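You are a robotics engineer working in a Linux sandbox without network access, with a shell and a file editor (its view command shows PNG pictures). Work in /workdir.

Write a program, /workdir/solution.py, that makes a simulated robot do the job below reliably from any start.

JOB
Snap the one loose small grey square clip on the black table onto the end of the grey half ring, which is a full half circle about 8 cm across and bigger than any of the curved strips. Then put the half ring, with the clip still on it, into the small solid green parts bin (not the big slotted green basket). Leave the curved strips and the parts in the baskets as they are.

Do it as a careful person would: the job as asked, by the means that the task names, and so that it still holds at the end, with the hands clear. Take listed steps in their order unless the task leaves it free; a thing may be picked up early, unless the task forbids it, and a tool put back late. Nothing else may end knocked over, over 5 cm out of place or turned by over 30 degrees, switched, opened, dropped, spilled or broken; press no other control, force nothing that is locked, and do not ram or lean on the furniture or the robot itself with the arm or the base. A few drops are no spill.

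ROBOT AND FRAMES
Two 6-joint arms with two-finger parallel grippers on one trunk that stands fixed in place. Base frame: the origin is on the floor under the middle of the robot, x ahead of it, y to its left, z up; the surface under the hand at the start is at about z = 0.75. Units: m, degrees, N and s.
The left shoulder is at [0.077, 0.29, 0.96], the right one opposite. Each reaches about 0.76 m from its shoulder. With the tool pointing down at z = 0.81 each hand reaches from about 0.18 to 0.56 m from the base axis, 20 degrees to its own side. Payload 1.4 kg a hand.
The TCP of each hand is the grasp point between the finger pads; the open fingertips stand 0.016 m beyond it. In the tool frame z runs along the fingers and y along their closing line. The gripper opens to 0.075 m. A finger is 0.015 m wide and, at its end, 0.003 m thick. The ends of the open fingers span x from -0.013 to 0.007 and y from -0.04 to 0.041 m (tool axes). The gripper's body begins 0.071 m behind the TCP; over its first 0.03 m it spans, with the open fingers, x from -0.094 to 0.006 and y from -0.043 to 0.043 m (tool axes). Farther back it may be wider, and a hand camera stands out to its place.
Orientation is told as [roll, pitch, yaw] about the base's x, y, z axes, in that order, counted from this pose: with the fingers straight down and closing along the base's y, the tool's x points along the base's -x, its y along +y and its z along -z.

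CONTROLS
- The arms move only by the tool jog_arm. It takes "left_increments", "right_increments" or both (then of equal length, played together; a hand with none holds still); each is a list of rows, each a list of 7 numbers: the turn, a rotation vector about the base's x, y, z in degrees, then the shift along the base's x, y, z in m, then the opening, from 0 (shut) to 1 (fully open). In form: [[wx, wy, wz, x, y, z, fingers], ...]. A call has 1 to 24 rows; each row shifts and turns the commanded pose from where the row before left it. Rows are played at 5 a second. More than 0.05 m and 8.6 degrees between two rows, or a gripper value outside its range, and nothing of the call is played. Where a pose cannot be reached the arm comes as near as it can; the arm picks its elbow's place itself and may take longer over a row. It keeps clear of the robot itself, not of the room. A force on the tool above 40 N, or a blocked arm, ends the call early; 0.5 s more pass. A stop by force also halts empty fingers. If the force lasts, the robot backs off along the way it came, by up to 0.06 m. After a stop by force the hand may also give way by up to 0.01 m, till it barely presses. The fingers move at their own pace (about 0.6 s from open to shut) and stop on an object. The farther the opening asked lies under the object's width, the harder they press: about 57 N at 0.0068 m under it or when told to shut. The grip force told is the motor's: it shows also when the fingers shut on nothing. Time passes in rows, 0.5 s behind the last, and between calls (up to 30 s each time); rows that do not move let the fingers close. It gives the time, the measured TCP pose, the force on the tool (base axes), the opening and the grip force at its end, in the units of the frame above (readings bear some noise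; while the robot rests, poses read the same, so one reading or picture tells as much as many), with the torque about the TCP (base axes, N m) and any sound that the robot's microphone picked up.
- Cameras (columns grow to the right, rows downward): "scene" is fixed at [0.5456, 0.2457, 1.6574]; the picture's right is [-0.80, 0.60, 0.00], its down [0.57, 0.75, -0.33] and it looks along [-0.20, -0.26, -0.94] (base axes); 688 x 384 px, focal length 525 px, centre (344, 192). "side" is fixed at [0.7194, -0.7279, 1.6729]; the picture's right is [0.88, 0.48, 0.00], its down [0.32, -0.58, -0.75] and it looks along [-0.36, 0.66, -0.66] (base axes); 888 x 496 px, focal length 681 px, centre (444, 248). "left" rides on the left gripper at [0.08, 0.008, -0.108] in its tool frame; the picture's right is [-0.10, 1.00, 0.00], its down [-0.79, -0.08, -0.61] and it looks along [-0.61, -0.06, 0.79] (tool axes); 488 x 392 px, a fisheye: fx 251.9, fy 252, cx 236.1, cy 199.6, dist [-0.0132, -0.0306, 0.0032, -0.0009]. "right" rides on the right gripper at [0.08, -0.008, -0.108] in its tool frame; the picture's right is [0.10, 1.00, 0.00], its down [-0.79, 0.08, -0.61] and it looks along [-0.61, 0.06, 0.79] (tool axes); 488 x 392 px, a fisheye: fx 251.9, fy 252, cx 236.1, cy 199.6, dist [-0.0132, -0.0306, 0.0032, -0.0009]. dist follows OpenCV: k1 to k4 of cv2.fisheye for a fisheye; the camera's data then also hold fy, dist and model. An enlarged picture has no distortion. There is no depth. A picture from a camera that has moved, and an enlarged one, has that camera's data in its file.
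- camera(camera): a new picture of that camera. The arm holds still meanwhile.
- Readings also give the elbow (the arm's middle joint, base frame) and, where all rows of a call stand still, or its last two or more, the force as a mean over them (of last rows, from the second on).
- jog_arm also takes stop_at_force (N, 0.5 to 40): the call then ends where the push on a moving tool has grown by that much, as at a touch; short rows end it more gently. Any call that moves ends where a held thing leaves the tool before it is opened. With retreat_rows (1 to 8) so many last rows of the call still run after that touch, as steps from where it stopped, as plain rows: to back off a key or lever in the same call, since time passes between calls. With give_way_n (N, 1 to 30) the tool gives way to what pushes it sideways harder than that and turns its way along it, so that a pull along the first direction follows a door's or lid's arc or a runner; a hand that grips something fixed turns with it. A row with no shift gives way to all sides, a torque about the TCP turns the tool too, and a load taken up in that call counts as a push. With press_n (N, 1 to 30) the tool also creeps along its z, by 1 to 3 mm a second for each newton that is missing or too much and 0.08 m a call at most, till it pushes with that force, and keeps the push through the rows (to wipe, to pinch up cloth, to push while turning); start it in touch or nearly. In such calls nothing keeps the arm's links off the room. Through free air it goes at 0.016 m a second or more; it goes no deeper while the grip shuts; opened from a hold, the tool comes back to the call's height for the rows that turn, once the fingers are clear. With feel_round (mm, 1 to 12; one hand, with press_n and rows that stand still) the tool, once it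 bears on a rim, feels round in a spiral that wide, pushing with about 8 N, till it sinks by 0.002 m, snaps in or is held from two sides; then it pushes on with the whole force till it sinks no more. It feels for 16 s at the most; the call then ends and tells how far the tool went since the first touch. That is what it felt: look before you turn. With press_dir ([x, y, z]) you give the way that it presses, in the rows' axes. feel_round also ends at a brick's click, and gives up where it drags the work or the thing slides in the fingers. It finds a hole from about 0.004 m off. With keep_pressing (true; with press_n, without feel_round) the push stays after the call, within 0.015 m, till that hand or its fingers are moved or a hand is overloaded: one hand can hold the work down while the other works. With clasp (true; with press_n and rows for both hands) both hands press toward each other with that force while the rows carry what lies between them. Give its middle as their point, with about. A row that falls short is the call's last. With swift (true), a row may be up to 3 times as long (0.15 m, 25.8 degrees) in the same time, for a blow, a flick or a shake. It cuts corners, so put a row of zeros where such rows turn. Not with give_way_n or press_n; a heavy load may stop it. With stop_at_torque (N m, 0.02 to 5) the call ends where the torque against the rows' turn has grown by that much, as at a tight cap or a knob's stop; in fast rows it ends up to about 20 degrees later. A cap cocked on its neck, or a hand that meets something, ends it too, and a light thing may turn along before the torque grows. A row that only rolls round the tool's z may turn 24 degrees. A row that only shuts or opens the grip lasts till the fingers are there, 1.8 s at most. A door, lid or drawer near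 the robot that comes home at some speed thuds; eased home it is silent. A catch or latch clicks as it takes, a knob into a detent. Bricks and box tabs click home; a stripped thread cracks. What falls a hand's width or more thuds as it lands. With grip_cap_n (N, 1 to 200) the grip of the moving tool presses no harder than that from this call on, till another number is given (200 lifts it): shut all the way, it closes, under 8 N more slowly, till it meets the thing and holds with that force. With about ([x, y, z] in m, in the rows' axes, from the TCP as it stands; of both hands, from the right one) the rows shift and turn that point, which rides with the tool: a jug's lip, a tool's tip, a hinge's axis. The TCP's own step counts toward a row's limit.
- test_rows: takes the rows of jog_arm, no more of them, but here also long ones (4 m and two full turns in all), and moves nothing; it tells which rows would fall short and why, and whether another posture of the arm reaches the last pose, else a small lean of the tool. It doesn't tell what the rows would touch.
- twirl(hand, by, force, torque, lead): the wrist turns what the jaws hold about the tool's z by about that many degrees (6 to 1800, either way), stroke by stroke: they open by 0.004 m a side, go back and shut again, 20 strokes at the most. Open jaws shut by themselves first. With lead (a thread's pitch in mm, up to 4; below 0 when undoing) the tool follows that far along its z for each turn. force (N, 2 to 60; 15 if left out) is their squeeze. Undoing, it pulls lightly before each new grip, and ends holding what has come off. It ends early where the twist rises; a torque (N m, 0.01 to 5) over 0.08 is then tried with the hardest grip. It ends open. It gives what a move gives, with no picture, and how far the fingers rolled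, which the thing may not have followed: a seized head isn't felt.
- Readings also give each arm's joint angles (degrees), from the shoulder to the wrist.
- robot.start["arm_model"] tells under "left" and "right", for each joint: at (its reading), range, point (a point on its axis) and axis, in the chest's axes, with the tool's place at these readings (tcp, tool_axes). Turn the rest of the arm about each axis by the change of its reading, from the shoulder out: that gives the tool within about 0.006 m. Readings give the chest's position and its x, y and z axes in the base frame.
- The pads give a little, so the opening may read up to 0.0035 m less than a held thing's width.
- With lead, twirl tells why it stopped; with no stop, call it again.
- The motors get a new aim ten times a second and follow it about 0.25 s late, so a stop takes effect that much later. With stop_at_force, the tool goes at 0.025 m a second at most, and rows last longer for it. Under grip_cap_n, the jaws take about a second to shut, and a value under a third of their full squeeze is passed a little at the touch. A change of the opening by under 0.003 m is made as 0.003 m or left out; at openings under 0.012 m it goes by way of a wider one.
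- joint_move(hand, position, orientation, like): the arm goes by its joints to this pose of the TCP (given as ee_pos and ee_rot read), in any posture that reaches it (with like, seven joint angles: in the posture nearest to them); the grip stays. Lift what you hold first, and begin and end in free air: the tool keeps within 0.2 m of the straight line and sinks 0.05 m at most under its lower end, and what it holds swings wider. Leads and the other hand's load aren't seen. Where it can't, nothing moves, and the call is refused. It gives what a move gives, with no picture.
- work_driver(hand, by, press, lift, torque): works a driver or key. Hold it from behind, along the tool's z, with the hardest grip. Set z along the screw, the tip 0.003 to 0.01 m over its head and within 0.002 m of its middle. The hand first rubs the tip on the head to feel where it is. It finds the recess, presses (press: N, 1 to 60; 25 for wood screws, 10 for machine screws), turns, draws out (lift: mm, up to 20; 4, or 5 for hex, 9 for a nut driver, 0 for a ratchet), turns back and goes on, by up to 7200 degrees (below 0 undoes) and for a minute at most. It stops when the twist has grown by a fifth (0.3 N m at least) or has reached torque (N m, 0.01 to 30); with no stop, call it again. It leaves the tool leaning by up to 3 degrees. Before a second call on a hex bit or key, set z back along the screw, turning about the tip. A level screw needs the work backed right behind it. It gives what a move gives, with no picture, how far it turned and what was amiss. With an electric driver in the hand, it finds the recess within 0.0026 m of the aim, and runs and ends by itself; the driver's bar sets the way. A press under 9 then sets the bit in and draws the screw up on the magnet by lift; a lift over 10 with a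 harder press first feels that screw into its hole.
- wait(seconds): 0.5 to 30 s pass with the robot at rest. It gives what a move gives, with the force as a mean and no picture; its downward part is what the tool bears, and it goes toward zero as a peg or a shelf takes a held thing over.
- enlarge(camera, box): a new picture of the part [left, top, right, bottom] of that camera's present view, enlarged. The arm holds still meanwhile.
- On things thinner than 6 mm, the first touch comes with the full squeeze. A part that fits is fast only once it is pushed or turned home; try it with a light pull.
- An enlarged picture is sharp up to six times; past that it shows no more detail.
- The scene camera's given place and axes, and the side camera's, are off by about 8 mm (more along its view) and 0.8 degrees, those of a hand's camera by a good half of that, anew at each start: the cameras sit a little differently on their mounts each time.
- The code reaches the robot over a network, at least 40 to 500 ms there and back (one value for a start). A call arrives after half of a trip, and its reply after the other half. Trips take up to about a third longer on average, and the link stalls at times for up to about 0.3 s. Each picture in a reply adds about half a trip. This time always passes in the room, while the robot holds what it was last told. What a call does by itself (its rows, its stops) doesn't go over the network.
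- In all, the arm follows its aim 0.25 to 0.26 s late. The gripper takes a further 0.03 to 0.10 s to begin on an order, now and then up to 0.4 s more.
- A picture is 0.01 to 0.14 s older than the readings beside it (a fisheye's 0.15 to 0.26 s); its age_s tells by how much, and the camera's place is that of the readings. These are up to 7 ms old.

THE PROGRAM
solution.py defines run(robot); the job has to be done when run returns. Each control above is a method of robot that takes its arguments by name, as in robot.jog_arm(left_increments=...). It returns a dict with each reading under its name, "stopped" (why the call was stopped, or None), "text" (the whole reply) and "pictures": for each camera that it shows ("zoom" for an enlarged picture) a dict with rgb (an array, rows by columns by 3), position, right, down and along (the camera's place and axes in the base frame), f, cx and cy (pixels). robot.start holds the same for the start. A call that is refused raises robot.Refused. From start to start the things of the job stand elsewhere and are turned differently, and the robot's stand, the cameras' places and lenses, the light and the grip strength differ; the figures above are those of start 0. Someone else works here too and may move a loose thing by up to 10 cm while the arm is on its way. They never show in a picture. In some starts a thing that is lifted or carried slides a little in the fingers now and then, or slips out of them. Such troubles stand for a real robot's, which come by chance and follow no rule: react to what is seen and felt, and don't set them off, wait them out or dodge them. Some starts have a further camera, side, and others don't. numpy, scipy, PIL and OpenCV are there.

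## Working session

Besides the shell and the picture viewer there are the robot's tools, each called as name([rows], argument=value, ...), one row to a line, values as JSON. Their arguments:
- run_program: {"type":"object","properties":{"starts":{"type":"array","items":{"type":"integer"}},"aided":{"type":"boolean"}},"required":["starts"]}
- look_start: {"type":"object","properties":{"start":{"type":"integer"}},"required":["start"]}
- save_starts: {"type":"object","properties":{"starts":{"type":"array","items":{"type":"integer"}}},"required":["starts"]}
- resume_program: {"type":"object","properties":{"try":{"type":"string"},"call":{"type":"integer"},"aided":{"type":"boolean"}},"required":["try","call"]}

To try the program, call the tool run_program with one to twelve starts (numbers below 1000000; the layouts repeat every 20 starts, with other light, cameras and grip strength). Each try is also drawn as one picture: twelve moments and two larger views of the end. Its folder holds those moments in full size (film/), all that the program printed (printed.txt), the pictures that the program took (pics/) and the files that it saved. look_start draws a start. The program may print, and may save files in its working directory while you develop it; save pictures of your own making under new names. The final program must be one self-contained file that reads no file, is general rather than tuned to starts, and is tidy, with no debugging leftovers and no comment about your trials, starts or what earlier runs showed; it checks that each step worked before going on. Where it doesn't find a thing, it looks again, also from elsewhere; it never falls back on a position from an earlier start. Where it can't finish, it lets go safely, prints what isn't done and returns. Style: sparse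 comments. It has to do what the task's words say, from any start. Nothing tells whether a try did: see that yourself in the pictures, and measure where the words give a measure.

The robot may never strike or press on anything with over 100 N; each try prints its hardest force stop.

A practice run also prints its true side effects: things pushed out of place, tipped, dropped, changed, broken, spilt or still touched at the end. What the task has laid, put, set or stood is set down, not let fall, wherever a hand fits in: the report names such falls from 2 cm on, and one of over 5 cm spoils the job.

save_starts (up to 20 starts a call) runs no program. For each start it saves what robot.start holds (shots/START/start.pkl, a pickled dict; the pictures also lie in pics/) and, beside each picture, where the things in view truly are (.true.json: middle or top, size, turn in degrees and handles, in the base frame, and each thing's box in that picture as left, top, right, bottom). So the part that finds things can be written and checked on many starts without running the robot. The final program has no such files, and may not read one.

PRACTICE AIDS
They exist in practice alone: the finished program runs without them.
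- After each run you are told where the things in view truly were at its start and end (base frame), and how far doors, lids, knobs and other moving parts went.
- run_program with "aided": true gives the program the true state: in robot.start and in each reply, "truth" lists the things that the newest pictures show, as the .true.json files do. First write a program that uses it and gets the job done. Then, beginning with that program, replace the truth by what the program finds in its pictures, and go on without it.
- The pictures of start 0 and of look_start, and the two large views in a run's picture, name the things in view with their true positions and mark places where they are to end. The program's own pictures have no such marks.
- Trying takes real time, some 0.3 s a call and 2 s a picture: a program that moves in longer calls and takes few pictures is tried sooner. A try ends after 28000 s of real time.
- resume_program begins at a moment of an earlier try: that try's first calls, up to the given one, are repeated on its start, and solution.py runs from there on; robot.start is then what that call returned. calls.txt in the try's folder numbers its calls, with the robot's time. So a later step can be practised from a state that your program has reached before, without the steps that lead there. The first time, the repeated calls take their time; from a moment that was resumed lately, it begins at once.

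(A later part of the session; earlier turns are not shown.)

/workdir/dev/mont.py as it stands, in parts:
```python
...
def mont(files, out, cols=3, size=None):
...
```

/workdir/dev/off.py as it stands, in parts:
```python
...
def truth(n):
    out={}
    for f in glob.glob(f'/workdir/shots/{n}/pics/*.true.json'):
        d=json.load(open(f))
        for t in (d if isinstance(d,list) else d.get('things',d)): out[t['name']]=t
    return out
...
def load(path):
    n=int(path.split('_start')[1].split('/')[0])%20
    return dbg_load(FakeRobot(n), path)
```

```bash
cd /workdir && cat dev/sum.sh dev/off.py && ls runs | tail -12 && cat runs/027_start7/printed.txt | head -30 && cut -c1-220 runs/027_start7/log.txt | head -120
```

```text
#!/bin/bash
# brief digest of the logs of a run
for d in /workdir/runs/$1_start*; do echo "== $(basename $d) looks $(grep -c pair $d/log.txt) attempts $(grep -c attempt $d/log.txt) press $(grep press $d/log.txt | awk '{printf "%s ", $4}')"; grep -E "TROUBLE|STOPPED|TEXT|confirm" $d/log.txt | grep -v "heard: snap" | cut -c1-${2:-170}; done
import sys, pickle, json, glob
sys.path.insert(0,'/workdir/dev')
from lib import *
DBG['save']=False
class FakeRobot:
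    def __init__(s, n): s.start=pickle.load(open(f'/workdir/shots/{n}/start.pkl','rb'))
    def wait(s, seconds): return dict(text='', stopped=None)
def arms(n):
    c=Cell(FakeRobot(n)); return c, c.arms[1], c.arms[-1]
def truth(n):
    out={}
    for f in glob.glob(f'/workdir/shots/{n}/pics/*.true.json'):
        d=json.load(open(f))
        for t in (d if isinstance(d,list) else d.get('things',d)): out[t['name']]=t
    return out
def picture(png):
    d=json.load(open(png.rsplit('.',1)[0]+'.json')); d['rgb']=np.array(Image.open(png).convert('RGB')); return d
def load(path):
    n=int(path.split('_start')[1].split('/')[0])%20
    return dbg_load(FakeRobot(n), path)
025_start11
025_start2
025_start3
025_start5
025_start8
026_start0
027_start1
027_start2
027_start3
027_start5
027_start6
027_start7
Trying again: the ring slipped out of the fingers.
Trying again: the ring is no longer where it was.
Trying again: the ring is no longer where it was.
Trying again: the ring is no longer where it was.
Trying again: the ring is no longer where it was.
Trying again: the ring is no longer where it was.
Trying again: the ring is no longer where it was.
Trying again: the ring is no longer where it was.
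Trying again: the ring is no longer where it was.
Trying again: the ring is no longer where it was.
Trying again: the ring is no longer where it was.
Trying again: the ring is no longer where it was.
Trying again: the ring is no longer where it was.
Trying again: the ring is no longer where it was.
Trying again: the ring is no longer where it was.
Trying again: the ring is no longer where it was.
Trying again: the ring is no longer where it was.
Trying again: the ring is no longer where it was.
Trying again: the ring is no longer where it was.
Trying again: the ring is no longer where it was.
Trying again: the ring is no longer where it was.
Trying again: the ring is no longer where it was.
Trying again: the ring is no longer where it was.
Trying again: the ring is no longer where it was.
Trying again: the ring is no longer where it was.
Trying again: the ring is no longer where it was.
Trying again: the ring is no longer where it was.
Trying again: the ring is no longer where it was.
Trying again: the ring is no longer where it was.
Trying again: the ring is no longer where it was.
[4 5] calibrate right 0.85 [-8.18  5.86  1.95] mm [-0.07  0.18 -0.23] deg
[7 8] search clip 0.844 0.788 [ 423.03 -206.35  751.04] mm [ -0.68  -2.12 178.49] deg
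[13 20] calibrate left 0.881 [-0.98 -1.52  0.81] mm [0.01 0.35 0.19] deg
[16 22] search ring 0.959 0.906 [421.93 -90.77 751.8 ] mm [-64.35 -73.72  72.67] deg
[20 32] sight ring 0.891 [-2.71 -2.42 -2.11] mm [-0.66  0.46  0.04] deg
[25 36] sight ring 0.804 [-0.07 -0.57 -1.66] mm [-0.19 -0.19 -0.09] deg
[30 40] sight ring 0.805 [-0.8  -0.02  0.6 ] mm [0.09 0.09 0.16] deg
[36 47] touch 8.78 [2.1 5.1 8.  8.9 9.5 9.6]
[37 47] sight ring 0.812 [-0.1   1.45  0.55] mm [ 0.39  0.65 -0.38] deg
[37 47] at [1.21 0.65 2.77] mm [ 0.91  0.76 -0.62] deg
[40 51] held ring 0.718 [-0.14 -0.65  1.23] mm [ 0.17 -0.91  0.62] deg
[47 64] sight clip 0.874 [-1.76  7.69  1.  ] mm [-2.4   0.04  0.69] deg
[52 68] sight clip 0.892 [-0.25  3.23  0.67] mm [-0.49 -0.06 -0.09] deg
[57 73] sight clip 0.825 [-0.14  1.01  0.07] mm [-0.36  0.08  0.08] deg
[61 76] sight clip 0.813 [-0.05  0.02  0.77] mm [-0.    0.02  0.04] deg
[68 83] touch 10.181 [ 3.3  5.3  8.8 10.8 12.  12.1 12.3]
[69 83] sight clip 0.79 [-0.49  0.93 -1.35] mm [ 0.35  0.16 -0.05] deg
[69 83] at [4.18 1.28 0.94] mm [ 0.62 -0.83  0.1 ] deg
[72 87] held clip 0.761 [4.35 0.28 1.5 ] mm [-0.32 -0.91  0.29] deg
[80 100] held clip 0.706 [-0.14  0.01 -0.27] mm [ 0.22 -0.12 -0.09] deg
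[81 100] held ring 0.49 [ 1.06 -1.74 -4.12] mm [-7.26 -1.53 -1.49] deg
[82 100] held ring 0.678 [-2.36  6.87 -4.3 ] mm [-9.99 -6.33 -3.65] deg
[84 100] pair [0.66 0.93 0.42 0.69] X [38.37 -1.59 20.78] mm [-11.9   -1.87  -1.74] deg
[90 107] pair [0.72 0.84 0.6  0.64] X [24.94 -5.03 -5.01] mm [-0.04  1.68  0.3 ] deg
[94 109] pair [0.74 0.9  0.61 0.63] X [13.75 -0.23 -4.97] mm [ 0.27  2.23 -0.06] deg
[97 113] pair [0.74 0.89 0.59 0.61] X [ 8.89 -0.34 -2.12] mm [ 0.12  2.18 -0.09] deg
[100 116] pair [0.71 0.87 0.61 0.62] X [ 1.79 -0.24  0.38] mm [-0.14  2.   -0.3 ] deg
[100 116] attempt 1.789 -0.238 0.376 error [ 0.11 -0.16  0.09] aside -0.5
[103 118] pair [0.69 0.85 0.58 0.62] X [-3.92 -0.34  0.4 ] mm [-0.04  0.98 -0.25] deg
[104 122] TEXT heard: snap
[104 122] press 16 1
[106 122] pair [0.66 0.85 0.57 0.63] X [-5.33 -0.15  0.09] mm [-0.06  0.58 -0.1 ] deg
[109 125] pair [0.65 0.85 0.58 0.64] X [-5.36 -0.14  0.13] mm [-0.19  0.7  -0.14] deg
[118 139] search bin 0.785 0.437 [535.   271.95 736.71] mm [  0.73  -5.02 145.67] deg
[119 139] search bin 0.57 0.466 [528.64 265.77 747.73] mm [  3.73   0.56 -34.82] deg
[122 142] search bin 0.911 0.772 [524.39 223.56 754.65] mm [ 1.89  2.67 56.92] deg
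[123 142] held ring 0.646 [0.24 0.99 0.68] mm [ 0.06  0.61 -0.56] deg
[123 142] placing 11.108 [532.48 220.22 773.36] mm [ 5.97 -9.44 62.85] deg
[124 146] TROUBLE the ring slipped out of the fingers
[130 153] search ring 0.641 0.563 [507.85 271.45 759.11] mm [-80.95  33.49 -27.1 ] deg
[134 160] sight ring 0.522 [ 5.86 -5.    0.56] mm [ 0.32 -1.    1.56] deg
[139 164] sight ring 0.262 [ 3.1  -5.24  4.75] mm [-2.55  1.94  0.1 ] deg
[139 164] TROUBLE the ring is no longer where it was
[145 172] search ring 0.664 0.17 [599.31 142.27 749.65] mm [-55.21 100.94 -87.66] deg
[146 172] search ring 0.652 0.584 [512.88 278.91 760.4 ] mm [-82.38  31.37 -25.92] deg
[149 178] sight ring 0.529 [ 8.71 -8.   -2.77] mm [0.54 3.4  0.37] deg
[151 180] sight ring 0.421 [ 0.31 -0.03  0.31] mm [-0.52  0.02  0.41] deg
[151 180] TROUBLE the ring is no longer where it was
[156 186] search ring 0.728 0.587 [512.58 279.91 758.03] mm [-81.98  32.2  -24.89] deg
[159 192] sight ring 0.544 [ 9.89 -7.65 -1.85] mm [ 1.16  3.22 -0.85] deg
[163 195] sight ring 0.414 [ 1.42 -0.27  1.07] mm [-0.41  0.25  0.59] deg
[163 195] TROUBLE the ring is no longer where it was
[168 201] search ring 0.687 0.165 [593.61 143.21 742.65] mm [-54.88  97.05 -92.41] deg
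[169 201] search ring 0.6 0.562 [515.98 279.29 758.42] mm [-81.15  34.19 -27.17] deg
[173 209] sight ring 0.475 [ 5.48 -3.02  1.25] mm [ 1.62 -1.39  2.4 ] deg
[173 209] TROUBLE the ring is no longer where it was
[178 215] search ring 0.724 0.553 [511.5  281.98 760.07] mm [-84.06  30.11 -25.97] deg
[181 222] sight ring 0.553 [12.18 -6.98 -2.17] mm [2.4  4.53 2.29] deg
[186 226] sight ring 0.36 [ 1.81 -2.13  2.53] mm [ 0.76 -1.37  0.06] deg
[186 226] TROUBLE the ring is no longer where it was
[192 234] search ring 0.694 0.145 [611.86 128.01 730.56] mm [ -40.74   99.81 -105.74] deg
[193 234] search ring 0.666 0.58 [515.47 282.91 759.9 ] mm [-82.64  28.2  -23.41] deg
[197 241] sight ring 0.467 [ 2.58 -4.5  -1.34] mm [ 1.5  -6.24  2.01] deg
[197 241] TROUBLE the ring is no longer where it was
[202 248] search ring 0.685 0.582 [521.28 280.64 758.76] mm [-80.59  35.65 -28.27] deg
[205 253] sight ring 0.53 [ 5.78 -6.4  -1.64] mm [ 0.98 -0.07 -0.18] deg
[210 258] sight ring 0.394 [-0.5  -0.07  1.3 ] mm [-0.23 -0.44  1.1 ] deg
[210 258] TROUBLE the ring is no longer where it was
[216 265] search ring 0.696 0.174 [608.28 130.82 734.16] mm [-50.39 102.74 -91.6 ] deg
[217 265] search ring 0.679 0.56 [522.38 280.75 759.  ] mm [-80.26  36.56 -31.3 ] deg
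[221 273] sight ring 0.489 [ 3.59 -1.95  0.87] mm [ 0.28 -4.7   3.64] deg
[221 273] TROUBLE the ring is no longer where it was
[226 279] search ring 0.685 0.193 [552.64 156.36 736.13] mm [ 56.07 -95.56 -78.65] deg
[227 279] search ring 0.652 0.561 [521.38 280.37 761.23] mm [-79.35  36.11 -30.75] deg
[231 287] sight ring 0.504 [  5.92 -10.46  -2.97] mm [-0.79 -0.56 -0.77] deg
[236 291] sight ring 0.366 [ 1.3  -1.25 -0.93] mm [-1.72  0.25  0.06] deg
[236 291] TROUBLE the ring is no longer where it was
[241 297] search ring 0.692 0.208 [549.14 166.48 744.  ] mm [ 51.9  -79.32 -91.28] deg
[242 297] search ring 0.678 0.576 [522.98 280.31 758.9 ] mm [-80.3   36.41 -30.11] deg
[245 303] sight ring 0.51 [ 4.08 -4.79 -1.22] mm [ 1.24 -2.4   1.71] deg
[250 308] sight ring 0.233 [-0.96 -2.76  3.93] mm [-0.42 -0.44  2.29] deg
[250 308] TROUBLE the ring is no longer where it was
[256 315] search ring 0.645 0.574 [523.6  288.11 759.36] mm [-81.68  32.52 -25.89] deg
[259 321] sight ring 0.55 [ 8.97 -9.06 -4.3 ] mm [ 0.31  3.62 -0.77] deg
[264 325] sight ring 0.461 [ 0.99  0.78 -0.77] mm [-0.07 -0.19  0.52] deg
[264 325] TROUBLE the ring is no longer where it was
[270 332] search ring 0.651 0.565 [522.52 288.41 760.01] mm [-82.51  31.81 -26.52] deg
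[273 338] sight ring 0.473 [1.88 2.4  1.1 ] mm [ 1.5  -6.95  6.43] deg
[273 338] TROUBLE the ring is no longer where it was
[278 345] search ring 0.707 0.585 [524.83 286.38 759.16] mm [-80.83  34.92 -27.98] deg
[281 351] sight ring 0.552 [ 6.31 -8.85 -2.66] mm [ 0.61  0.89 -1.09] deg
[286 355] sight ring 0.46 [ 1.38  1.45 -0.9 ] mm [-0.52 -0.55  0.93] deg
[286 355] TROUBLE the ring is no longer where it was
[292 362] search ring 0.682 0.583 [523.99 287.37 759.13] mm [-80.89  34.47 -26.66] deg
[295 368] sight ring 0.501 [2.87 2.08 3.66] mm [ 2.4  -3.11  6.53] deg
[297 370] TEXT left hand out of reach, approached as far as the arm can: row 1 (row 1: joint 4 at its end (1 is at the shoulder); short by 0.006 m and 0.0 degrees)
[299 373] TEXT left hand out of reach, approached as far as the arm can: row 1 (row 1: joint 4 at its end (1 is at the shoulder); short by 0.006 m and 2.0 degrees)
[300 373] sight ring 0.182 [ 1.9   6.41 -5.8 ] mm [  3.73   3.5  -14.13] deg
[300 373] TROUBLE the ring is no longer where it was
[306 380] search ring 0.666 0.596 [534.41 297.3  760.35] mm [-79.41  38.15 -32.16] deg
[309 386] sight ring 0.502 [ 5.79 -4.87 -1.36] mm [ 0.78 -3.38  2.28] deg
[314 390] sight ring 0.425 [ 1.16 -1.04  0.17] mm [-0.36  3.07 -2.33] deg
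[314 390] TROUBLE the ring is no longer where it was
[319 396] search ring 0.721 0.587 [534.72 296.82 760.61] mm [-79.34  37.9  -32.18] deg
[322 402] sight ring 0.511 [ 5.15 -4.49 -0.37] mm [-0.03 -3.36  2.72] deg
[327 407] sight ring 0.422 [ 1.09 -3.06  1.69] mm [-0.07  1.96 -2.23] deg
[327 407] TROUBLE the ring is no longer where it was
[332 413] search ring 0.665 0.605 [538.73 298.57 760.49] mm [-78.96  39.05 -32.64] deg
[336 420] sight ring 0.521 [ 5.22 -4.99 -1.29] mm [-0.4  -3.56  2.04] deg
[339 423] TEXT left hand out of reach, approached as far as the arm can: row 1 (row 1: joint 4 at its end (1 is at the shoulder); short by 0.01 m and 1.0 degrees)
[341 424] sight ring 0.413 [-0.33 -0.88 -1.85] mm [ 0.48  0.71 -1.74] deg
[341 424] TROUBLE the ring is no longer where it was
[347 431] search ring 0.674 0.586 [539.18 298.78 759.13] mm [-79.73  39.02 -33.1 ] deg
[351 438] sight ring 0.513 [ 5.87 -4.93 -1.07] mm [ 0.81 -3.85  2.5 ] deg
[356 442] sight ring 0.419 [-1.51  0.28 -2.68] mm [ 0.12  0.79 -1.17] deg
[356 442] TROUBLE the ring is no longer where it was
[361 448] search ring 0.622 0.586 [539.55 299.12 759.15] mm [-79.71  38.84 -33.12] deg
[364 454] sight ring 0.507 [ 6.41 -5.41 -1.68] mm [ 0.65 -3.22  2.15] deg
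[369 459] sight ring 0.417 [-2.44  1.13 -0.01] mm [ 0.2   2.37 -1.29] deg
[369 459] TROUBLE the ring is no longer where it was
```

```bash
cd /workdir && cat runs/027_start3/printed.txt | head -30 && cut -c1-200 runs/027_start3/log.txt | grep -v TEXT | head -90
```

```text
Trying again: the tip sticks in the clip.
Trying again: the ring slipped out of the fingers.
Not done.
[4 5] calibrate right 0.793 [ 1.99 -2.74 -0.71] mm [-0.31 -0.1   0.12] deg
[7 8] search clip 0.924 0.951 [ 383.65 -164.29  754.78] mm [ -4.55  -3.61 177.54] deg
[11 19] calibrate left 0.891 [-3.04  1.99  1.96] mm [0.09 0.3  0.28] deg
[14 23] search ring 0.955 0.917 [370.51 -56.98 757.22] mm [-70.29 -70.94  70.69] deg
[19 33] sight ring 0.892 [-0.72 -5.3   2.85] mm [0.51 0.29 0.47] deg
[24 38] sight ring 0.789 [ 0.7  -0.56 -0.18] mm [ 0.14 -0.1   0.09] deg
[29 43] sight ring 0.805 [0.4  0.57 0.16] mm [-0.13  0.08  0.  ] deg
[34 48] sight ring 0.8 [ 0.73 -0.66 -0.7 ] mm [ 0.1  -0.08  0.  ] deg
[39 52] sight ring 0.797 [-0.34  0.83 -0.08] mm [ 0.04  0.14 -0.12] deg
[46 61] touch 13.936 [ 3.1  5.3  8.2 12.2 13.8 14.  14.1]
[47 61] sight ring 0.795 [0.69 0.43 0.62] mm [ 0.42  0.68 -0.17] deg
[47 61] at [4.99 0.69 4.15] mm [ 1.27  0.96 -1.54] deg
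[50 65] held ring 0.738 [-0.11 -1.24  0.69] mm [-0.42 -1.18  0.8 ] deg
[57 79] sight clip 0.873 [ 6.42 -0.37  1.96] mm [ 1.24 -0.38  0.07] deg
[62 84] sight clip 0.887 [ 1.24  0.36 -0.46] mm [ 0.31 -0.04 -0.03] deg
[65 87] sight clip 0.881 [ 0.01  0.21 -0.34] mm [-0.06 -0.    0.  ] deg
[69 92] touch 12.364 [12.4 13.5 13.8 14. ]
[70 92] sight clip 0.863 [ 0.57 -0.01 -0.93] mm [-0.    0.06  0.01] deg
[70 92] at [-0.24  0.03  0.68] mm [ 0.    0.11 -0.06] deg
[73 97] held clip 0.798 [0.   0.08 0.91] mm [-0.12  0.11 -0.06] deg
[82 111] held clip 0.729 [-0.18  0.01 -0.38] mm [-0.32 -0.06  0.18] deg
[83 111] held ring 0.545 [-1.52 -0.98 -3.95] mm [-4.81 -5.7  -1.91] deg
[85 111] pair [0.78 0.96 0.29 0.59] X [31.32  0.12  0.55] mm [-9.05 -5.87 -4.65] deg
[90 118] pair [0.78 0.75 0.31 0.54] X [18.71  1.82 -6.61] mm [-0.86  5.51 -0.28] deg
[96 123] pair [0.77 0.79 0.29 0.54] X [13.65 -1.87 -4.36] mm [ 0.39  4.2  -0.23] deg
[99 127] pair [0.77 0.86 0.32 0.55] X [11.56 -1.46 -2.16] mm [-0.14 -1.65  0.04] deg
[102 130] pair [0.76 0.84 0.35 0.53] X [11.43 -0.17 -1.8 ] mm [ 0.07 -2.08 -0.04] deg
[105 134] pair [0.78 0.89 0.31 0.54] X [10.17 -1.16 -1.89] mm [-0.48  4.63  0.18] deg
[108 138] pair [0.78 0.83 0.33 0.54] X [ 7.49 -1.38 -0.13] mm [0.02 3.25 0.23] deg
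[111 141] pair [0.78 0.84 0.34 0.6 ] X [ 8.75 -0.99 -2.51] mm [0.01 1.57 0.09] deg
[114 145] pair [0.76 0.95 0.29 0.59] X [ 2.22 -0.28 -0.28] mm [-0.03  2.88 -0.07] deg
[114 145] attempt 2.216 -0.277 -0.285 error [0.25 0.49 0.48] aside -0.5
[117 148] pair [0.73 0.84 0.36 0.58] X [1.83 0.07 1.05] mm [-0.66  0.7  -0.39] deg
[120 150] pair [0.76 0.96 0.29 0.54] X [2.85 0.04 0.29] mm [-1.    2.34 -0.99] deg
[123 153] pair [0.77 0.91 0.27 0.58] X [ 0.67  0.16 -0.27] mm [-0.04 -1.78 -2.31] deg
[126 155] pair [0.75 0.91 0.27 0.6 ] X [ 0.45  0.18 -0.19] mm [-0.43 -0.78 -2.33] deg
[129 158] pair [0.76 0.9  0.26 0.56] X [-0.14  0.15 -0.22] mm [ 0.61 -0.4  -1.49] deg
[132 160] pair [0.76 0.95 0.37 0.58] X [2.2  0.06 0.69] mm [-0.94 -0.33 -0.58] deg
[135 163] pair [0.75 0.94 0.34 0.56] X [2.06 0.06 0.61] mm [-1.37 -0.9  -0.66] deg
[138 169] TROUBLE the tip sticks in the clip
[145 182] TROUBLE the ring slipped out of the fingers
[154 195] search ring 0.973 0.912 [296.71 -36.09 757.6 ] mm [78.46 47.7  48.25] deg
[156 200] held clip 0.725 [0.18 0.05 0.17] mm [-0.06 -0.25  0.18] deg
[163 212] touch 20.0 [8.6 8.8 9. ]
[171 225] search clip 0.838 0.882 [311.25  57.66 757.64] mm [  0.61  -2.84 -28.97] deg
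[176 236] sight ring 0.919 [ 18.76   3.62 -12.86] mm [ 0.88 -0.78  3.62] deg
[181 242] sight ring 0.886 [-0.83  0.5  -2.08] mm [ 0.41 -0.   -0.1 ] deg
[186 246] sight ring 0.865 [-0.88 -0.14  1.58] mm [-0.31  0.4   0.24] deg
[191 251] sight ring 0.873 [0.32 0.74 0.48] mm [ 0.02 -0.25  0.04] deg
[198 260] touch 9.674 [ 1.3  2.4  3.9  6.8  9.2 10.4 10.4]
[199 260] sight ring 0.86 [-0.61 -0.91 -0.79] mm [ 0.15 -0.16 -0.25] deg
[199 260] at [-2.46  0.53 -1.24] mm [ 0.54 -0.27 -1.2 ] deg
[202 264] held ring 0.846 [1.54 0.96 2.05] mm [ 0.3   2.06 -1.33] deg
[204 266] held ring 0.861 [ 0.03  0.07 -0.01] mm [-0.02 -0.    0.07] deg
[211 277] touch 20.0 [16.7 17.  17.1]
[216 283] search ring 0.975 0.922 [ 339.54 -117.24  755.62] mm [63.6  73.69 78.44] deg
[219 288] sight ring 0.93 [-1.75  1.61 -4.15] mm [ 0.05 -0.32  0.05] deg
[224 292] sight ring 0.878 [ 0.56  0.7  -1.01] mm [-0.12  0.44 -0.11] deg
[228 296] sight ring 0.883 [ 0.08 -0.38  0.03] mm [-0.07  0.06 -0.01] deg
[231 301] touch 12.995 [13.1 13.3 13.5]
[232 301] sight ring 0.894 [ 0.8  -0.51 -1.13] mm [ 0.    0.22 -0.01] deg
[232 301] at [ 0.64 -0.11 -0.03] mm [-0.43  0.12  0.26] deg
[235 305] held ring 0.867 [2.14 0.92 2.15] mm [ 0.39  3.01 -1.42] deg
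[236 305] held ring 0.857 [ 0.06  0.13 -0.01] mm [-0.04  0.01  0.05] deg
[242 313] touch 20.0 [18.2 20.3 20.5 20.8]
[247 319] search ring 0.975 0.926 [ 342.11 -115.8   755.93] mm [63.81 73.35 77.97] deg
[250 324] sight ring 0.934 [-1.14  1.78 -4.34] mm [ 0.1  -0.47  0.15] deg
[255 328] sight ring 0.895 [ 0.9   1.03 -1.07] mm [-0.09  0.41 -0.15] deg
[259 332] sight ring 0.895 [-0.15 -0.84 -0.04] mm [-0.09  0.12 -0.01] deg
[263 338] touch 14.04 [12.1 14.1 14.3 14.5]
[264 338] sight ring 0.898 [ 0.46 -0.43 -0.88] mm [-0.06  0.03 -0.12] deg
[264 338] at [-1.21  0.15 -2.61] mm [ 0.21  0.17 -0.24] deg
[267 342] held ring 0.87 [3.27 0.25 2.5 ] mm [ 0.69  4.93 -0.69] deg
[268 342] held ring 0.869 [-0.01  0.01 -0.  ] mm [ 0.01 -0.   -0.03] deg
[275 351] touch 20.0 [12.  14.2 17.8 19.  19.7 19.8]
[280 357] search ring 0.974 0.933 [ 344.22 -114.87  754.9 ] mm [63.28 74.34 78.81] deg
[283 362] sight ring 0.933 [ 0.42  1.75 -2.97] mm [-0.05 -0.12  0.13] deg
[286 364] sight ring 0.876 [ 0.94  0.25 -1.41] mm [-0.04  0.25 -0.16] deg
[288 366] sight ring 0.906 [ 0.49 -0.13 -0.26] mm [-0.21  0.36  0.07] deg
[291 370] touch 12.157 [11.7 12.4 12.6]
[292 370] sight ring 0.895 [-0.02 -0.35 -0.79] mm [-0.02 -0.01 -0.1 ] deg
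[292 370] at [ 0.72  0.13 -1.33] mm [-0.1   0.6  -0.06] deg
[295 374] held ring 0.874 [3.36 0.9  2.6 ] mm [ 0.4   5.11 -1.46] deg
[296 374] held ring 0.871 [-0.03 -0.05  0.01] mm [-0.02 -0.    0.03] deg
[303 384] touch 20.0 [11.  12.8 16.2 20.  20.2 20.4]
[308 389] search ring 0.973 0.926 [ 344.15 -112.98  755.89] mm [63.04 74.59 79.19] deg
[311 394] sight ring 0.926 [-0.7   1.76 -3.9 ] mm [-0.06 -0.21  0.16] deg
[316 399] sight ring 0.904 [-0.9   1.13 -0.89] mm [-0.2   0.32 -0.16] deg
[321 404] sight ring 0.897 [ 0.85 -1.14 -0.57] mm [ 0.05  0.13 -0.05] deg
[323 405] sight ring 0.904 [ 1.32  0.39 -0.55] mm [-0.02  0.1  -0.01] deg
```

View /workdir/start0/pics/000_scene.png

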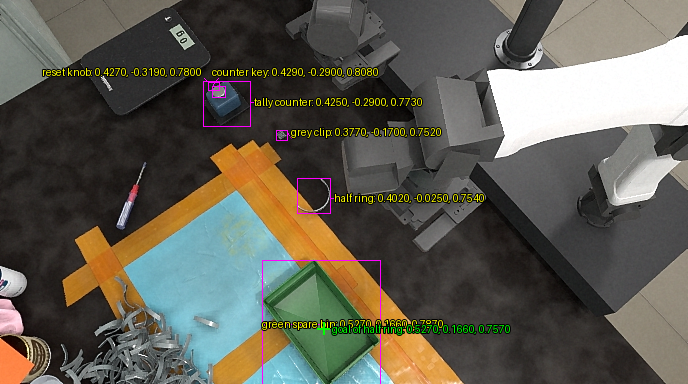

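```bash
cd /workdir && ls runs/027_start3 | head -60 | tr '\n' ' '; python3 - <<'E'
import sys; sys.path.insert(0,'dev')
from off import *
for n in (0,3,7):
    for k,t in truth(n).items(): print(n, k, {a:b for a,b in t.items() if a not in ('name','box')})
E
```

```text
calls.txt f001_c006_wide.jpg f002_c007_clip.jpg f003_c007_clip.jpg f004_c013_wide.jpg f005_c014_ring.jpg f006_c019_ring.jpg f007_c024_ring.jpg f008_c029_ring.jpg f009_c034_ring.jpg f010_c039_ring.jpg f011_c047_ring.jpg f012_c050_ring.jpg f013_c057_clip.jpg f014_c062_clip.jpg f015_c065_clip.jpg f016_c070_clip.jpg f017_c073_clip.jpg f018_c082_clip.jpg f019_c083_ring.jpg f020_c085_ring.jpg f021_c085_pair.jpg f022_c090_pair.jpg f023_c096_pair.jpg f024_c099_pair.jpg f025_c102_pair.jpg f026_c105_pair.jpg f027_c108_pair.jpg f028_c111_pair.jpg f029_c114_pair.jpg f030_c117_pair.jpg f031_c120_pair.jpg f032_c123_pair.jpg f033_c126_pair.jpg f034_c129_pair.jpg f035_c132_pair.jpg f036_c135_pair.jpg f037_c153_wide.jpg f038_c154_ring.jpg f039_c156_clip.jpg f040_c170_wide.jpg f041_c171_clip.jpg f042_c171_clip.jpg f043_c176_ring.jpg f044_c181_ring.jpg f045_c186_ring.jpg f046_c191_ring.jpg f047_c199_ring.jpg f048_c202_ring.jpg f049_c204_ring.jpg f050_c215_wide.jpg f051_c216_ring.jpg f052_c219_ring.jpg f053_c224_ring.jpg f054_c228_ring.jpg f055_c232_ring.jpg f056_c235_ring.jpg f057_c236_ring.jpg f058_c246_wide.jpg f059_c247_ring.jpg 0 half ring {'centre': [0.402, -0.025, 0.754], 'size': [0.007, 0.068, 0.047], 'yaw': -103.0, 'tilt': 90, 'foot_top_z': [0.75, 0.757]}
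0 green spare bin {'centre': [0.527, 0.166, 0.787], 'size': [0.11, 0.17, 0.075], 'yaw': -178.0, 'tilt': 0, 'foot_top_z': [0.75, 0.825], 'handles': [[0.524, 0.248, 0.787]]}
0 grey clip {'centre': [0.377, -0.17, 0.752], 'size': [0.014, 0.004, 0.014], 'yaw': -90.0, 'tilt': 90, 'foot_top_z': [0.75, 0.754]}
0 counter key {'centre': [0.429, -0.29, 0.808], 'handles': [[0.429, -0.29, 0.81]], 'moves': 'slides', 'axis': [0.0, 0.0, -1.0], 'now': -0.0, 'shut_open': [0.0, 0.006]}
0 tally counter {'centre': [0.425, -0.29, 0.773], 'size': [0.066, 0.07, 0.046], 'yaw': -90.0, 'tilt': 0, 'foot_top_z': [0.75, 0.796]}
0 reset knob {'centre': [0.427, -0.319, 0.78], 'handles': [[0.427, -0.321, 0.78]], 'moves': 'turns', 'axis': [0.0, 1.0, 0.0], 'pivot': [0.427, -0.313, 0.78], 'now': -0.0, 'shut_open': [0.0, 360.0]}
3 half ring {'centre': [0.402, -0.025, 0.754], 'size': [0.007, 0.068, 0.047], 'yaw': -103.0, 'tilt': 90, 'foot_top_z': [0.75, 0.757]}
3 green spare bin {'centre': [0.512, 0.147, 0.787], 'size': [0.11, 0.17, 0.075], 'yaw': -13.0, 'tilt': 0, 'foot_top_z': [0.75, 0.825], 'handles': [[0.494, 0.067, 0.787]]}
3 grey clip {'centre': [0.377, -0.17, 0.752], 'size': [0.014, 0.004, 0.014], 'yaw': -90.0, 'tilt': 90, 'foot_top_z': [0.75, 0.754]}
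3 counter key {'centre': [0.429, -0.29, 0.808], 'handles': [[0.429, -0.29, 0.81]], 'moves': 'slides', 'axis': [0.0, 0.0, -1.0], 'now': -0.0, 'shut_open': [0.0, 0.006]}
3 tally counter {'centre': [0.425, -0.29, 0.773], 'size': [0.066, 0.07, 0.046], 'yaw': -90.0, 'tilt': 0, 'foot_top_z': [0.75, 0.796]}
3 reset knob {'centre': [0.427, -0.319, 0.78], 'handles': [[0.427, -0.321, 0.78]], 'moves': 'turns', 'axis': [0.0, 1.0, 0.0], 'pivot': [0.427, -0.313, 0.78], 'now': -0.0, 'shut_open': [0.0, 360.0]}
3 parts scale {'centre': [0.5, -0.468, 0.759], 'size': [0.17, 0.22, 0.018], 'yaw': -90.0, 'tilt': 0, 'foot_top_z': [0.75, 0.768]}
7 half ring {'centre': [0.452, -0.075, 0.754], 'size': [0.007, 0.068, 0.047], 'yaw': -103.0, 'tilt': 90, 'foot_top_z': [0.75, 0.757]}
7 green spare bin {'centre': [0.539, 0.219, 0.787], 'size': [0.11, 0.17, 0.075], 'yaw': 53.0, 'tilt': 0, 'foot_top_z': [0.75, 0.825], 'handles': [[0.605, 0.17, 0.787]]}
7 grey clip {'centre': [0.427, -0.22, 0.752], 'size': [0.014, 0.004, 0.014], 'yaw': -90.0, 'tilt': 90, 'foot_top_z': [0.75, 0.754]}
7 counter key {'centre': [0.479, -0.34, 0.808], 'handles': [[0.479, -0.34, 0.81]], 'moves': 'slides', 'axis': [0.0, 0.0, -1.0], 'now': -0.0, 'shut_open': [0.0, 0.006]}
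7 tally counter {'centre': [0.475, -0.34, 0.773], 'size': [0.066, 0.07, 0.046], 'yaw': -90.0, 'tilt': 0, 'foot_top_z': [0.75, 0.796]}
7 reset knob {'centre': [0.477, -0.369, 0.78], 'handles': [[0.477, -0.371, 0.78]], 'moves': 'turns', 'axis': [0.0, 1.0, 0.0], 'pivot': [0.477, -0.363, 0.78], 'now': -0.0, 'shut_open': [0.0, 360.0]}
```

```bash
cd /workdir && cat dev/mont.py; python3 dev/mont.py /tmp/m.png 3 runs/027_start3/f012_c050_ring.jpg runs/027_start3/f019_c083_ring.jpg runs/027_start3/f048_c202_ring.jpg; ls runs/027_start3/pics | head -20; ls runs/027_start3 | grep -v jpg | tr '\n' ' '
```

```text
import sys
from PIL import Image, ImageDraw
def mont(files, out, cols=3, size=None):
    ims=[Image.open(f).convert('RGB') if isinstance(f,str) else Image.fromarray(f) for f in files]
    if size: ims=[i.resize((int(i.width*size/max(i.size)),int(i.height*size/max(i.size))),Image.LANCZOS) for i in ims]
    W=max(i.width for i in ims);H=max(i.height for i in ims)
    rows=(len(ims)+cols-1)//cols
    M=Image.new('RGB',(W*min(cols,len(ims)),H*rows))
    for j,i in enumerate(ims):
        M.paste(i,((j%cols)*W,(j//cols)*H))
        if isinstance(files[j],str): ImageDraw.Draw(M).text(((j%cols)*W+3,(j//cols)*H+3),files[j].split('/')[-1],fill=(255,255,0))
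    M.save(out)
if __name__=='__main__':
    mont(sys.argv[3:],sys.argv[1],int(sys.argv[2]))
000_left.json
000_left.png
000_right.json
000_right.png
000_scene.json
000_scene.png
000_side.json
000_side.png
005_zoom.json
005_zoom.png
007_zoom.json
007_zoom.png
008_zoom.json
008_zoom.png
013_zoom.json
013_zoom.png
016_zoom.json
016_zoom.png
017_zoom.json
017_zoom.png
calls.txt film film.png lenses.pkl log.txt pics printed.txt solution.py state114.pkl state165.pkl state202.pkl state213.pkl state235.pkl state244.pkl state267.pkl state277.pkl state295.pkl state305.pkl state331.pkl state342.pkl state359.pkl state369.pkl state387.pkl state398.pkl state416.pkl state427.pkl state453.pkl state463.pkl state485.pkl state495.pkl state50.pkl state513.pkl state523.pkl state544.pkl state556.pkl state585.pkl state595.pkl state619.pkl state629.pkl state651.pkl state661.pkl state678.pkl state688.pkl state717.pkl state727.pkl state73.pkl state744.pkl state77.pkl state96.pkl views085.pkl views090.pkl views096.pkl views099.pkl views102.pkl views105.pkl views108.pkl views111.pkl views114.pkl views117.pkl views120.pkl views123.pkl views126.pkl views129.pkl views132.pkl views135.pkl 
```

View /tmp/m.png

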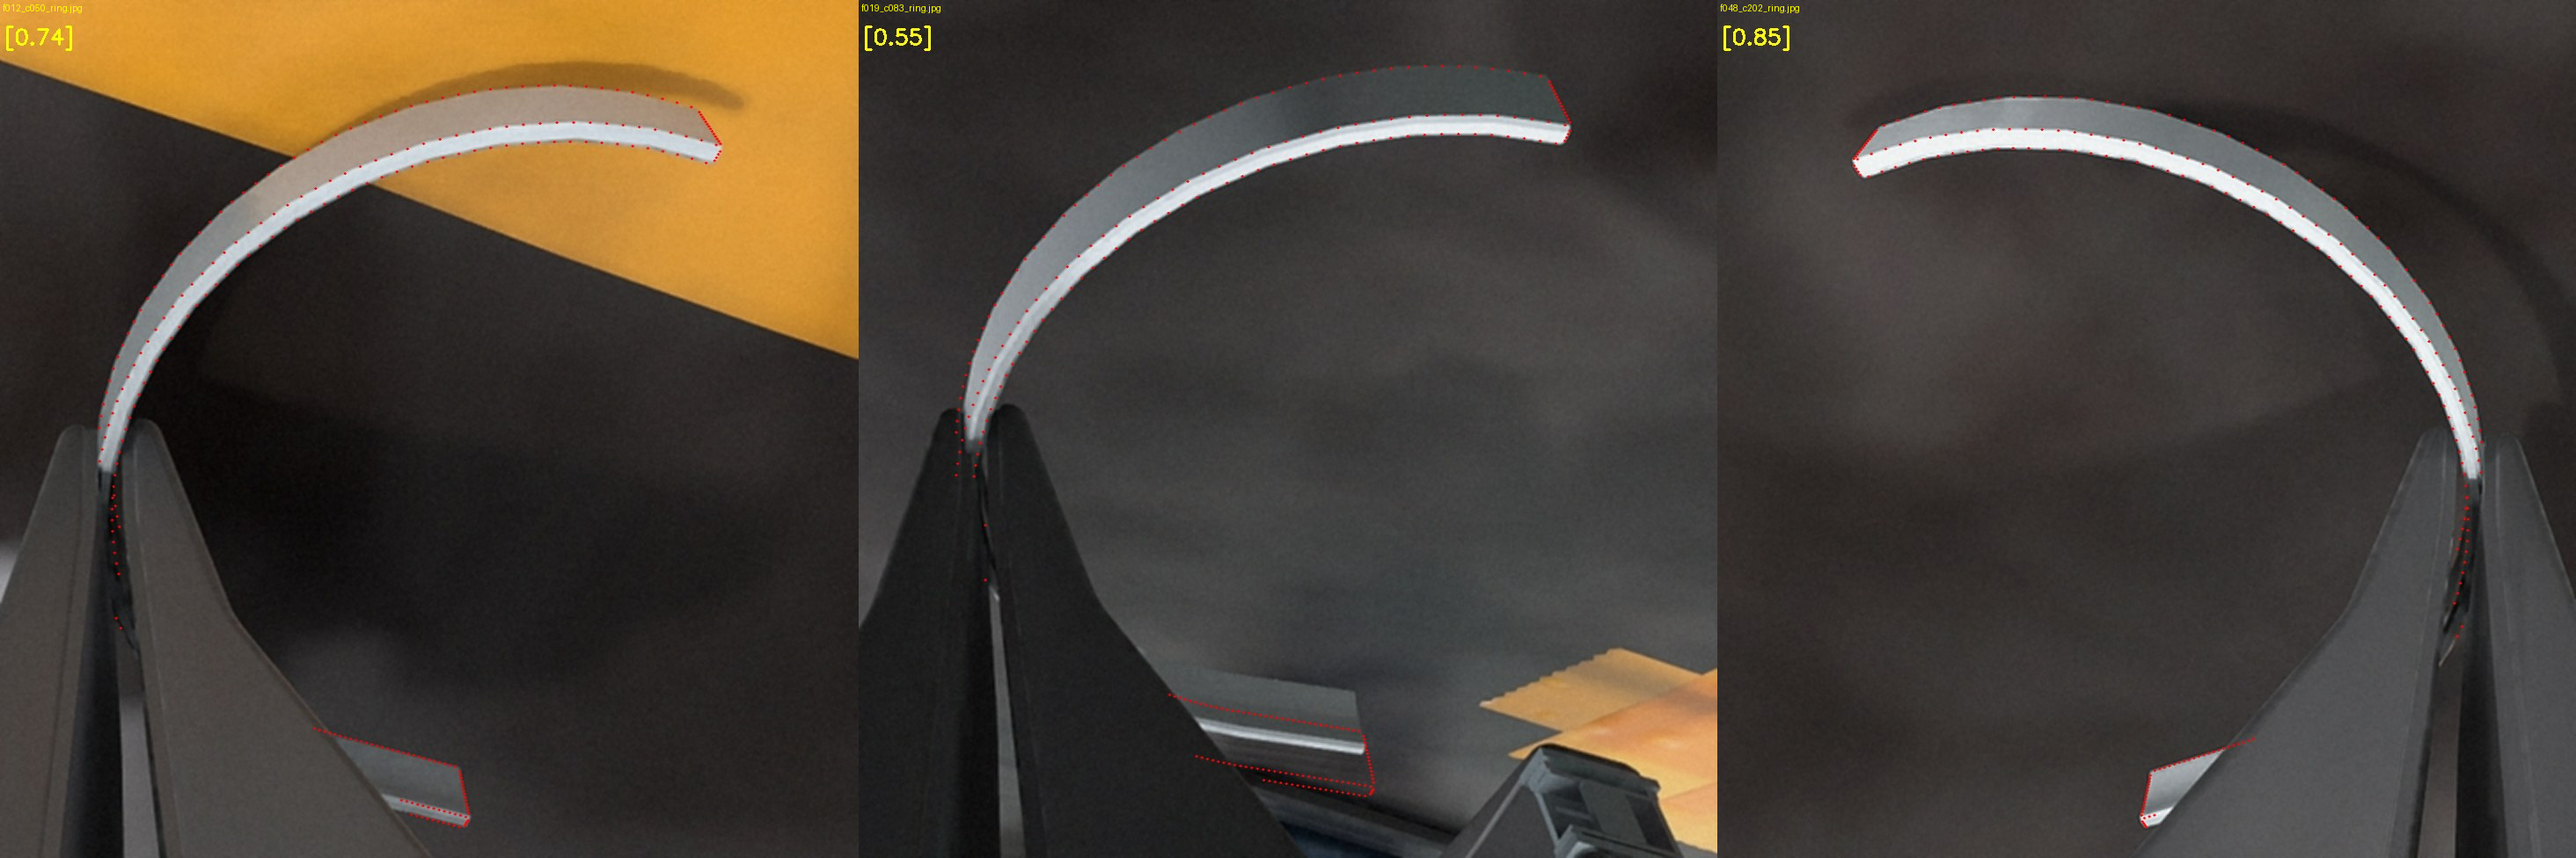

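```bash
cd /workdir && sed -n 158,172p runs/027_start3/calls.txt | cut -c1-200; python3 - <<'E'
import json
for k in (170,171,172,173):
    import glob
for f in sorted(glob.glob('/workdir/runs/027_start3/pics/1[5-7]*.json')):
    d=json.load(open(f)); print(f[-14:], {k:d[k] for k in ('position','along','right') if k in d})
E
python3 - <<'E'
import sys; sys.path.insert(0,'/workdir/dev')
from mont import mont
r='/workdir/runs/027_start3/'
mont([r+'f041_c171_clip.jpg', r+'f042_c171_clip.jpg', r+'f003_c007_clip.jpg'], '/tmp/m.png', 3, 480)
E
```

```text
158 205.5 s jog_arm
159 207.3 s jog_arm
160 208.3 s jog_arm
161 210.4 s jog_arm
162 211.4 s jog_arm
163 212.5 s jog_arm
164 214.5 s jog_arm
165 216.4 s jog_arm
166 217.7 s jog_arm
167 220.5 s jog_arm
168 221.6 s jog_arm
169 224.7 s jog_arm
170 224.9 s enlarge
171 226.0 s enlarge
172 230.8 s jog_arm
/150_zoom.json {'position': [0.282, 0.1215, 0.8341], 'along': [0.1543, -0.9808, -0.1191], 'right': [0.9774, 0.1692, -0.1265]}
/152_zoom.json {'position': [0.2647, -0.1318, 0.8823], 'along': [0.6245, 0.6732, -0.396], 'right': [-0.109, 0.5771, 0.8094]}
/153_zoom.json {'position': [0.2839, 0.1209, 0.8304], 'along': [0.1594, -0.9816, -0.1052], 'right': [0.9798, 0.1704, -0.105]}
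/155_zoom.json {'position': [0.2652, -0.1317, 0.8816], 'along': [0.6281, 0.6714, -0.3932], 'right': [-0.1127, 0.5786, 0.8079]}
/156_zoom.json {'position': [0.2849, 0.1209, 0.8301], 'along': [0.1626, -0.9807, -0.1085], 'right': [0.9805, 0.173, -0.0942]}
/159_zoom.json {'position': [0.2668, -0.1316, 0.8807], 'along': [0.6352, 0.6659, -0.3911], 'right': [-0.1164, 0.5831, 0.8039]}
/160_zoom.json {'position': [0.2884, 0.12, 0.8288], 'along': [0.1595, -0.9812, -0.1084], 'right': [0.9811, 0.1697, -0.093]}
```

View /tmp/m.png

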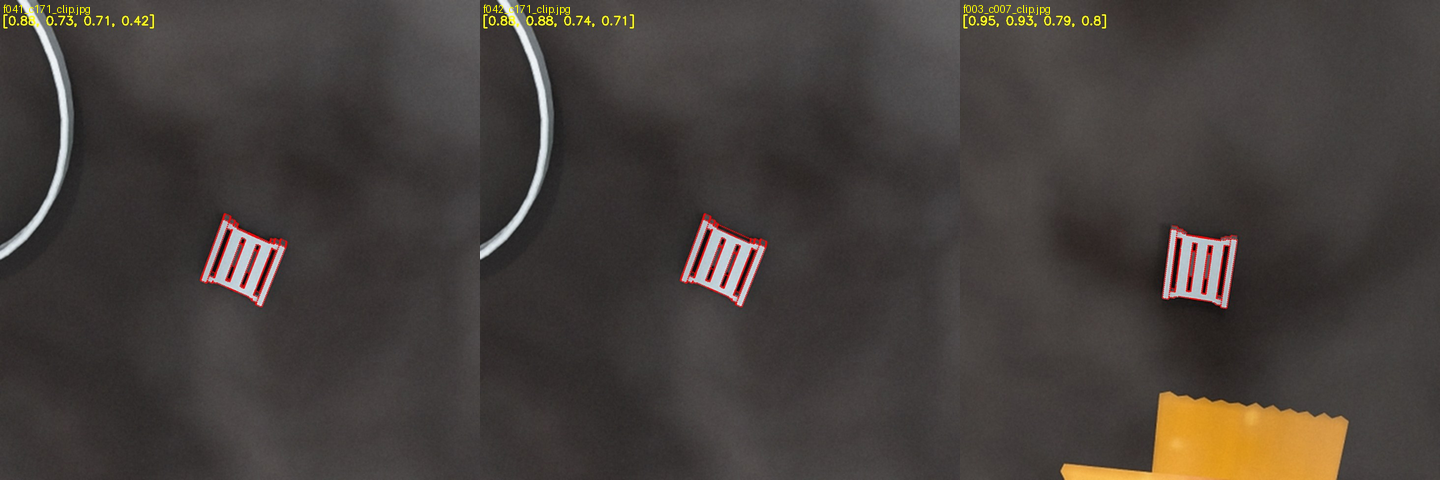

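```bash
cd /workdir && python3 - <<'E'
import sys,glob,json; sys.path.insert(0,'/workdir/dev')
from mont import mont
from PIL import Image
import numpy as np
r='/workdir/runs/027_start3/pics/'
fs=sorted(glob.glob(r+'*_zoom.png'))
print([f[-12:-9] for f in fs][:70])
E
grep -n enlarge runs/027_start3/calls.txt | awk '{print $1}' | cut -d: -f2 | head -70 | tr '\n' ' '
```

```text
['005', '007', '008', '013', '016', '017', '024', '030', '036', '042', '047', '057', '061', '070', '075', '079', '085', '089', '100', '101', '102', '103', '108', '109', '115', '116', '118', '119', '122', '123', '125', '126', '129', '130', '132', '133', '136', '137', '139', '140', '142', '143', '146', '147', '149', '150', '152', '153', '155', '156', '159', '160', '181', '182', '184', '200', '201', '207', '212', '218', '223', '232', '235', '237', '249', '250', '254', '259', '263', '267']
4 6 7 11 13 14 19 24 29 34 39 47 50 57 62 65 70 73 82 83 84 85 89 90 95 96 98 99 101 102 104 105 107 108 110 111 113 114 116 117 119 120 122 123 125 126 128 129 131 132 134 135 153 154 156 170 171 176 181 186 191 199 202 204 215 216 219 224 228 232 
```

```bash
cd /workdir && python3 - <<'E'
import sys,glob,json; sys.path.insert(0,'/workdir/dev')
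from mont import mont
from PIL import Image
import numpy as np
r='/workdir/runs/027_start3/pics/'
def crop(n,h):
    im=Image.open(r+n+'_zoom.png').convert('RGB'); a=np.array(im).min(2)>150
    a[:,:130]=0; a[400:]=0
    v,u=np.nonzero(a); u,v=np.median(u),np.median(v)
    return np.array(im.crop((u-h,v-h,u+h,v+h)).resize((400,400),Image.BICUBIC))
mont([crop('008',60),crop('201',60),crop('070',110),crop('079',110)],'/tmp/m.png',4)
E
```

```text
(no output)
```

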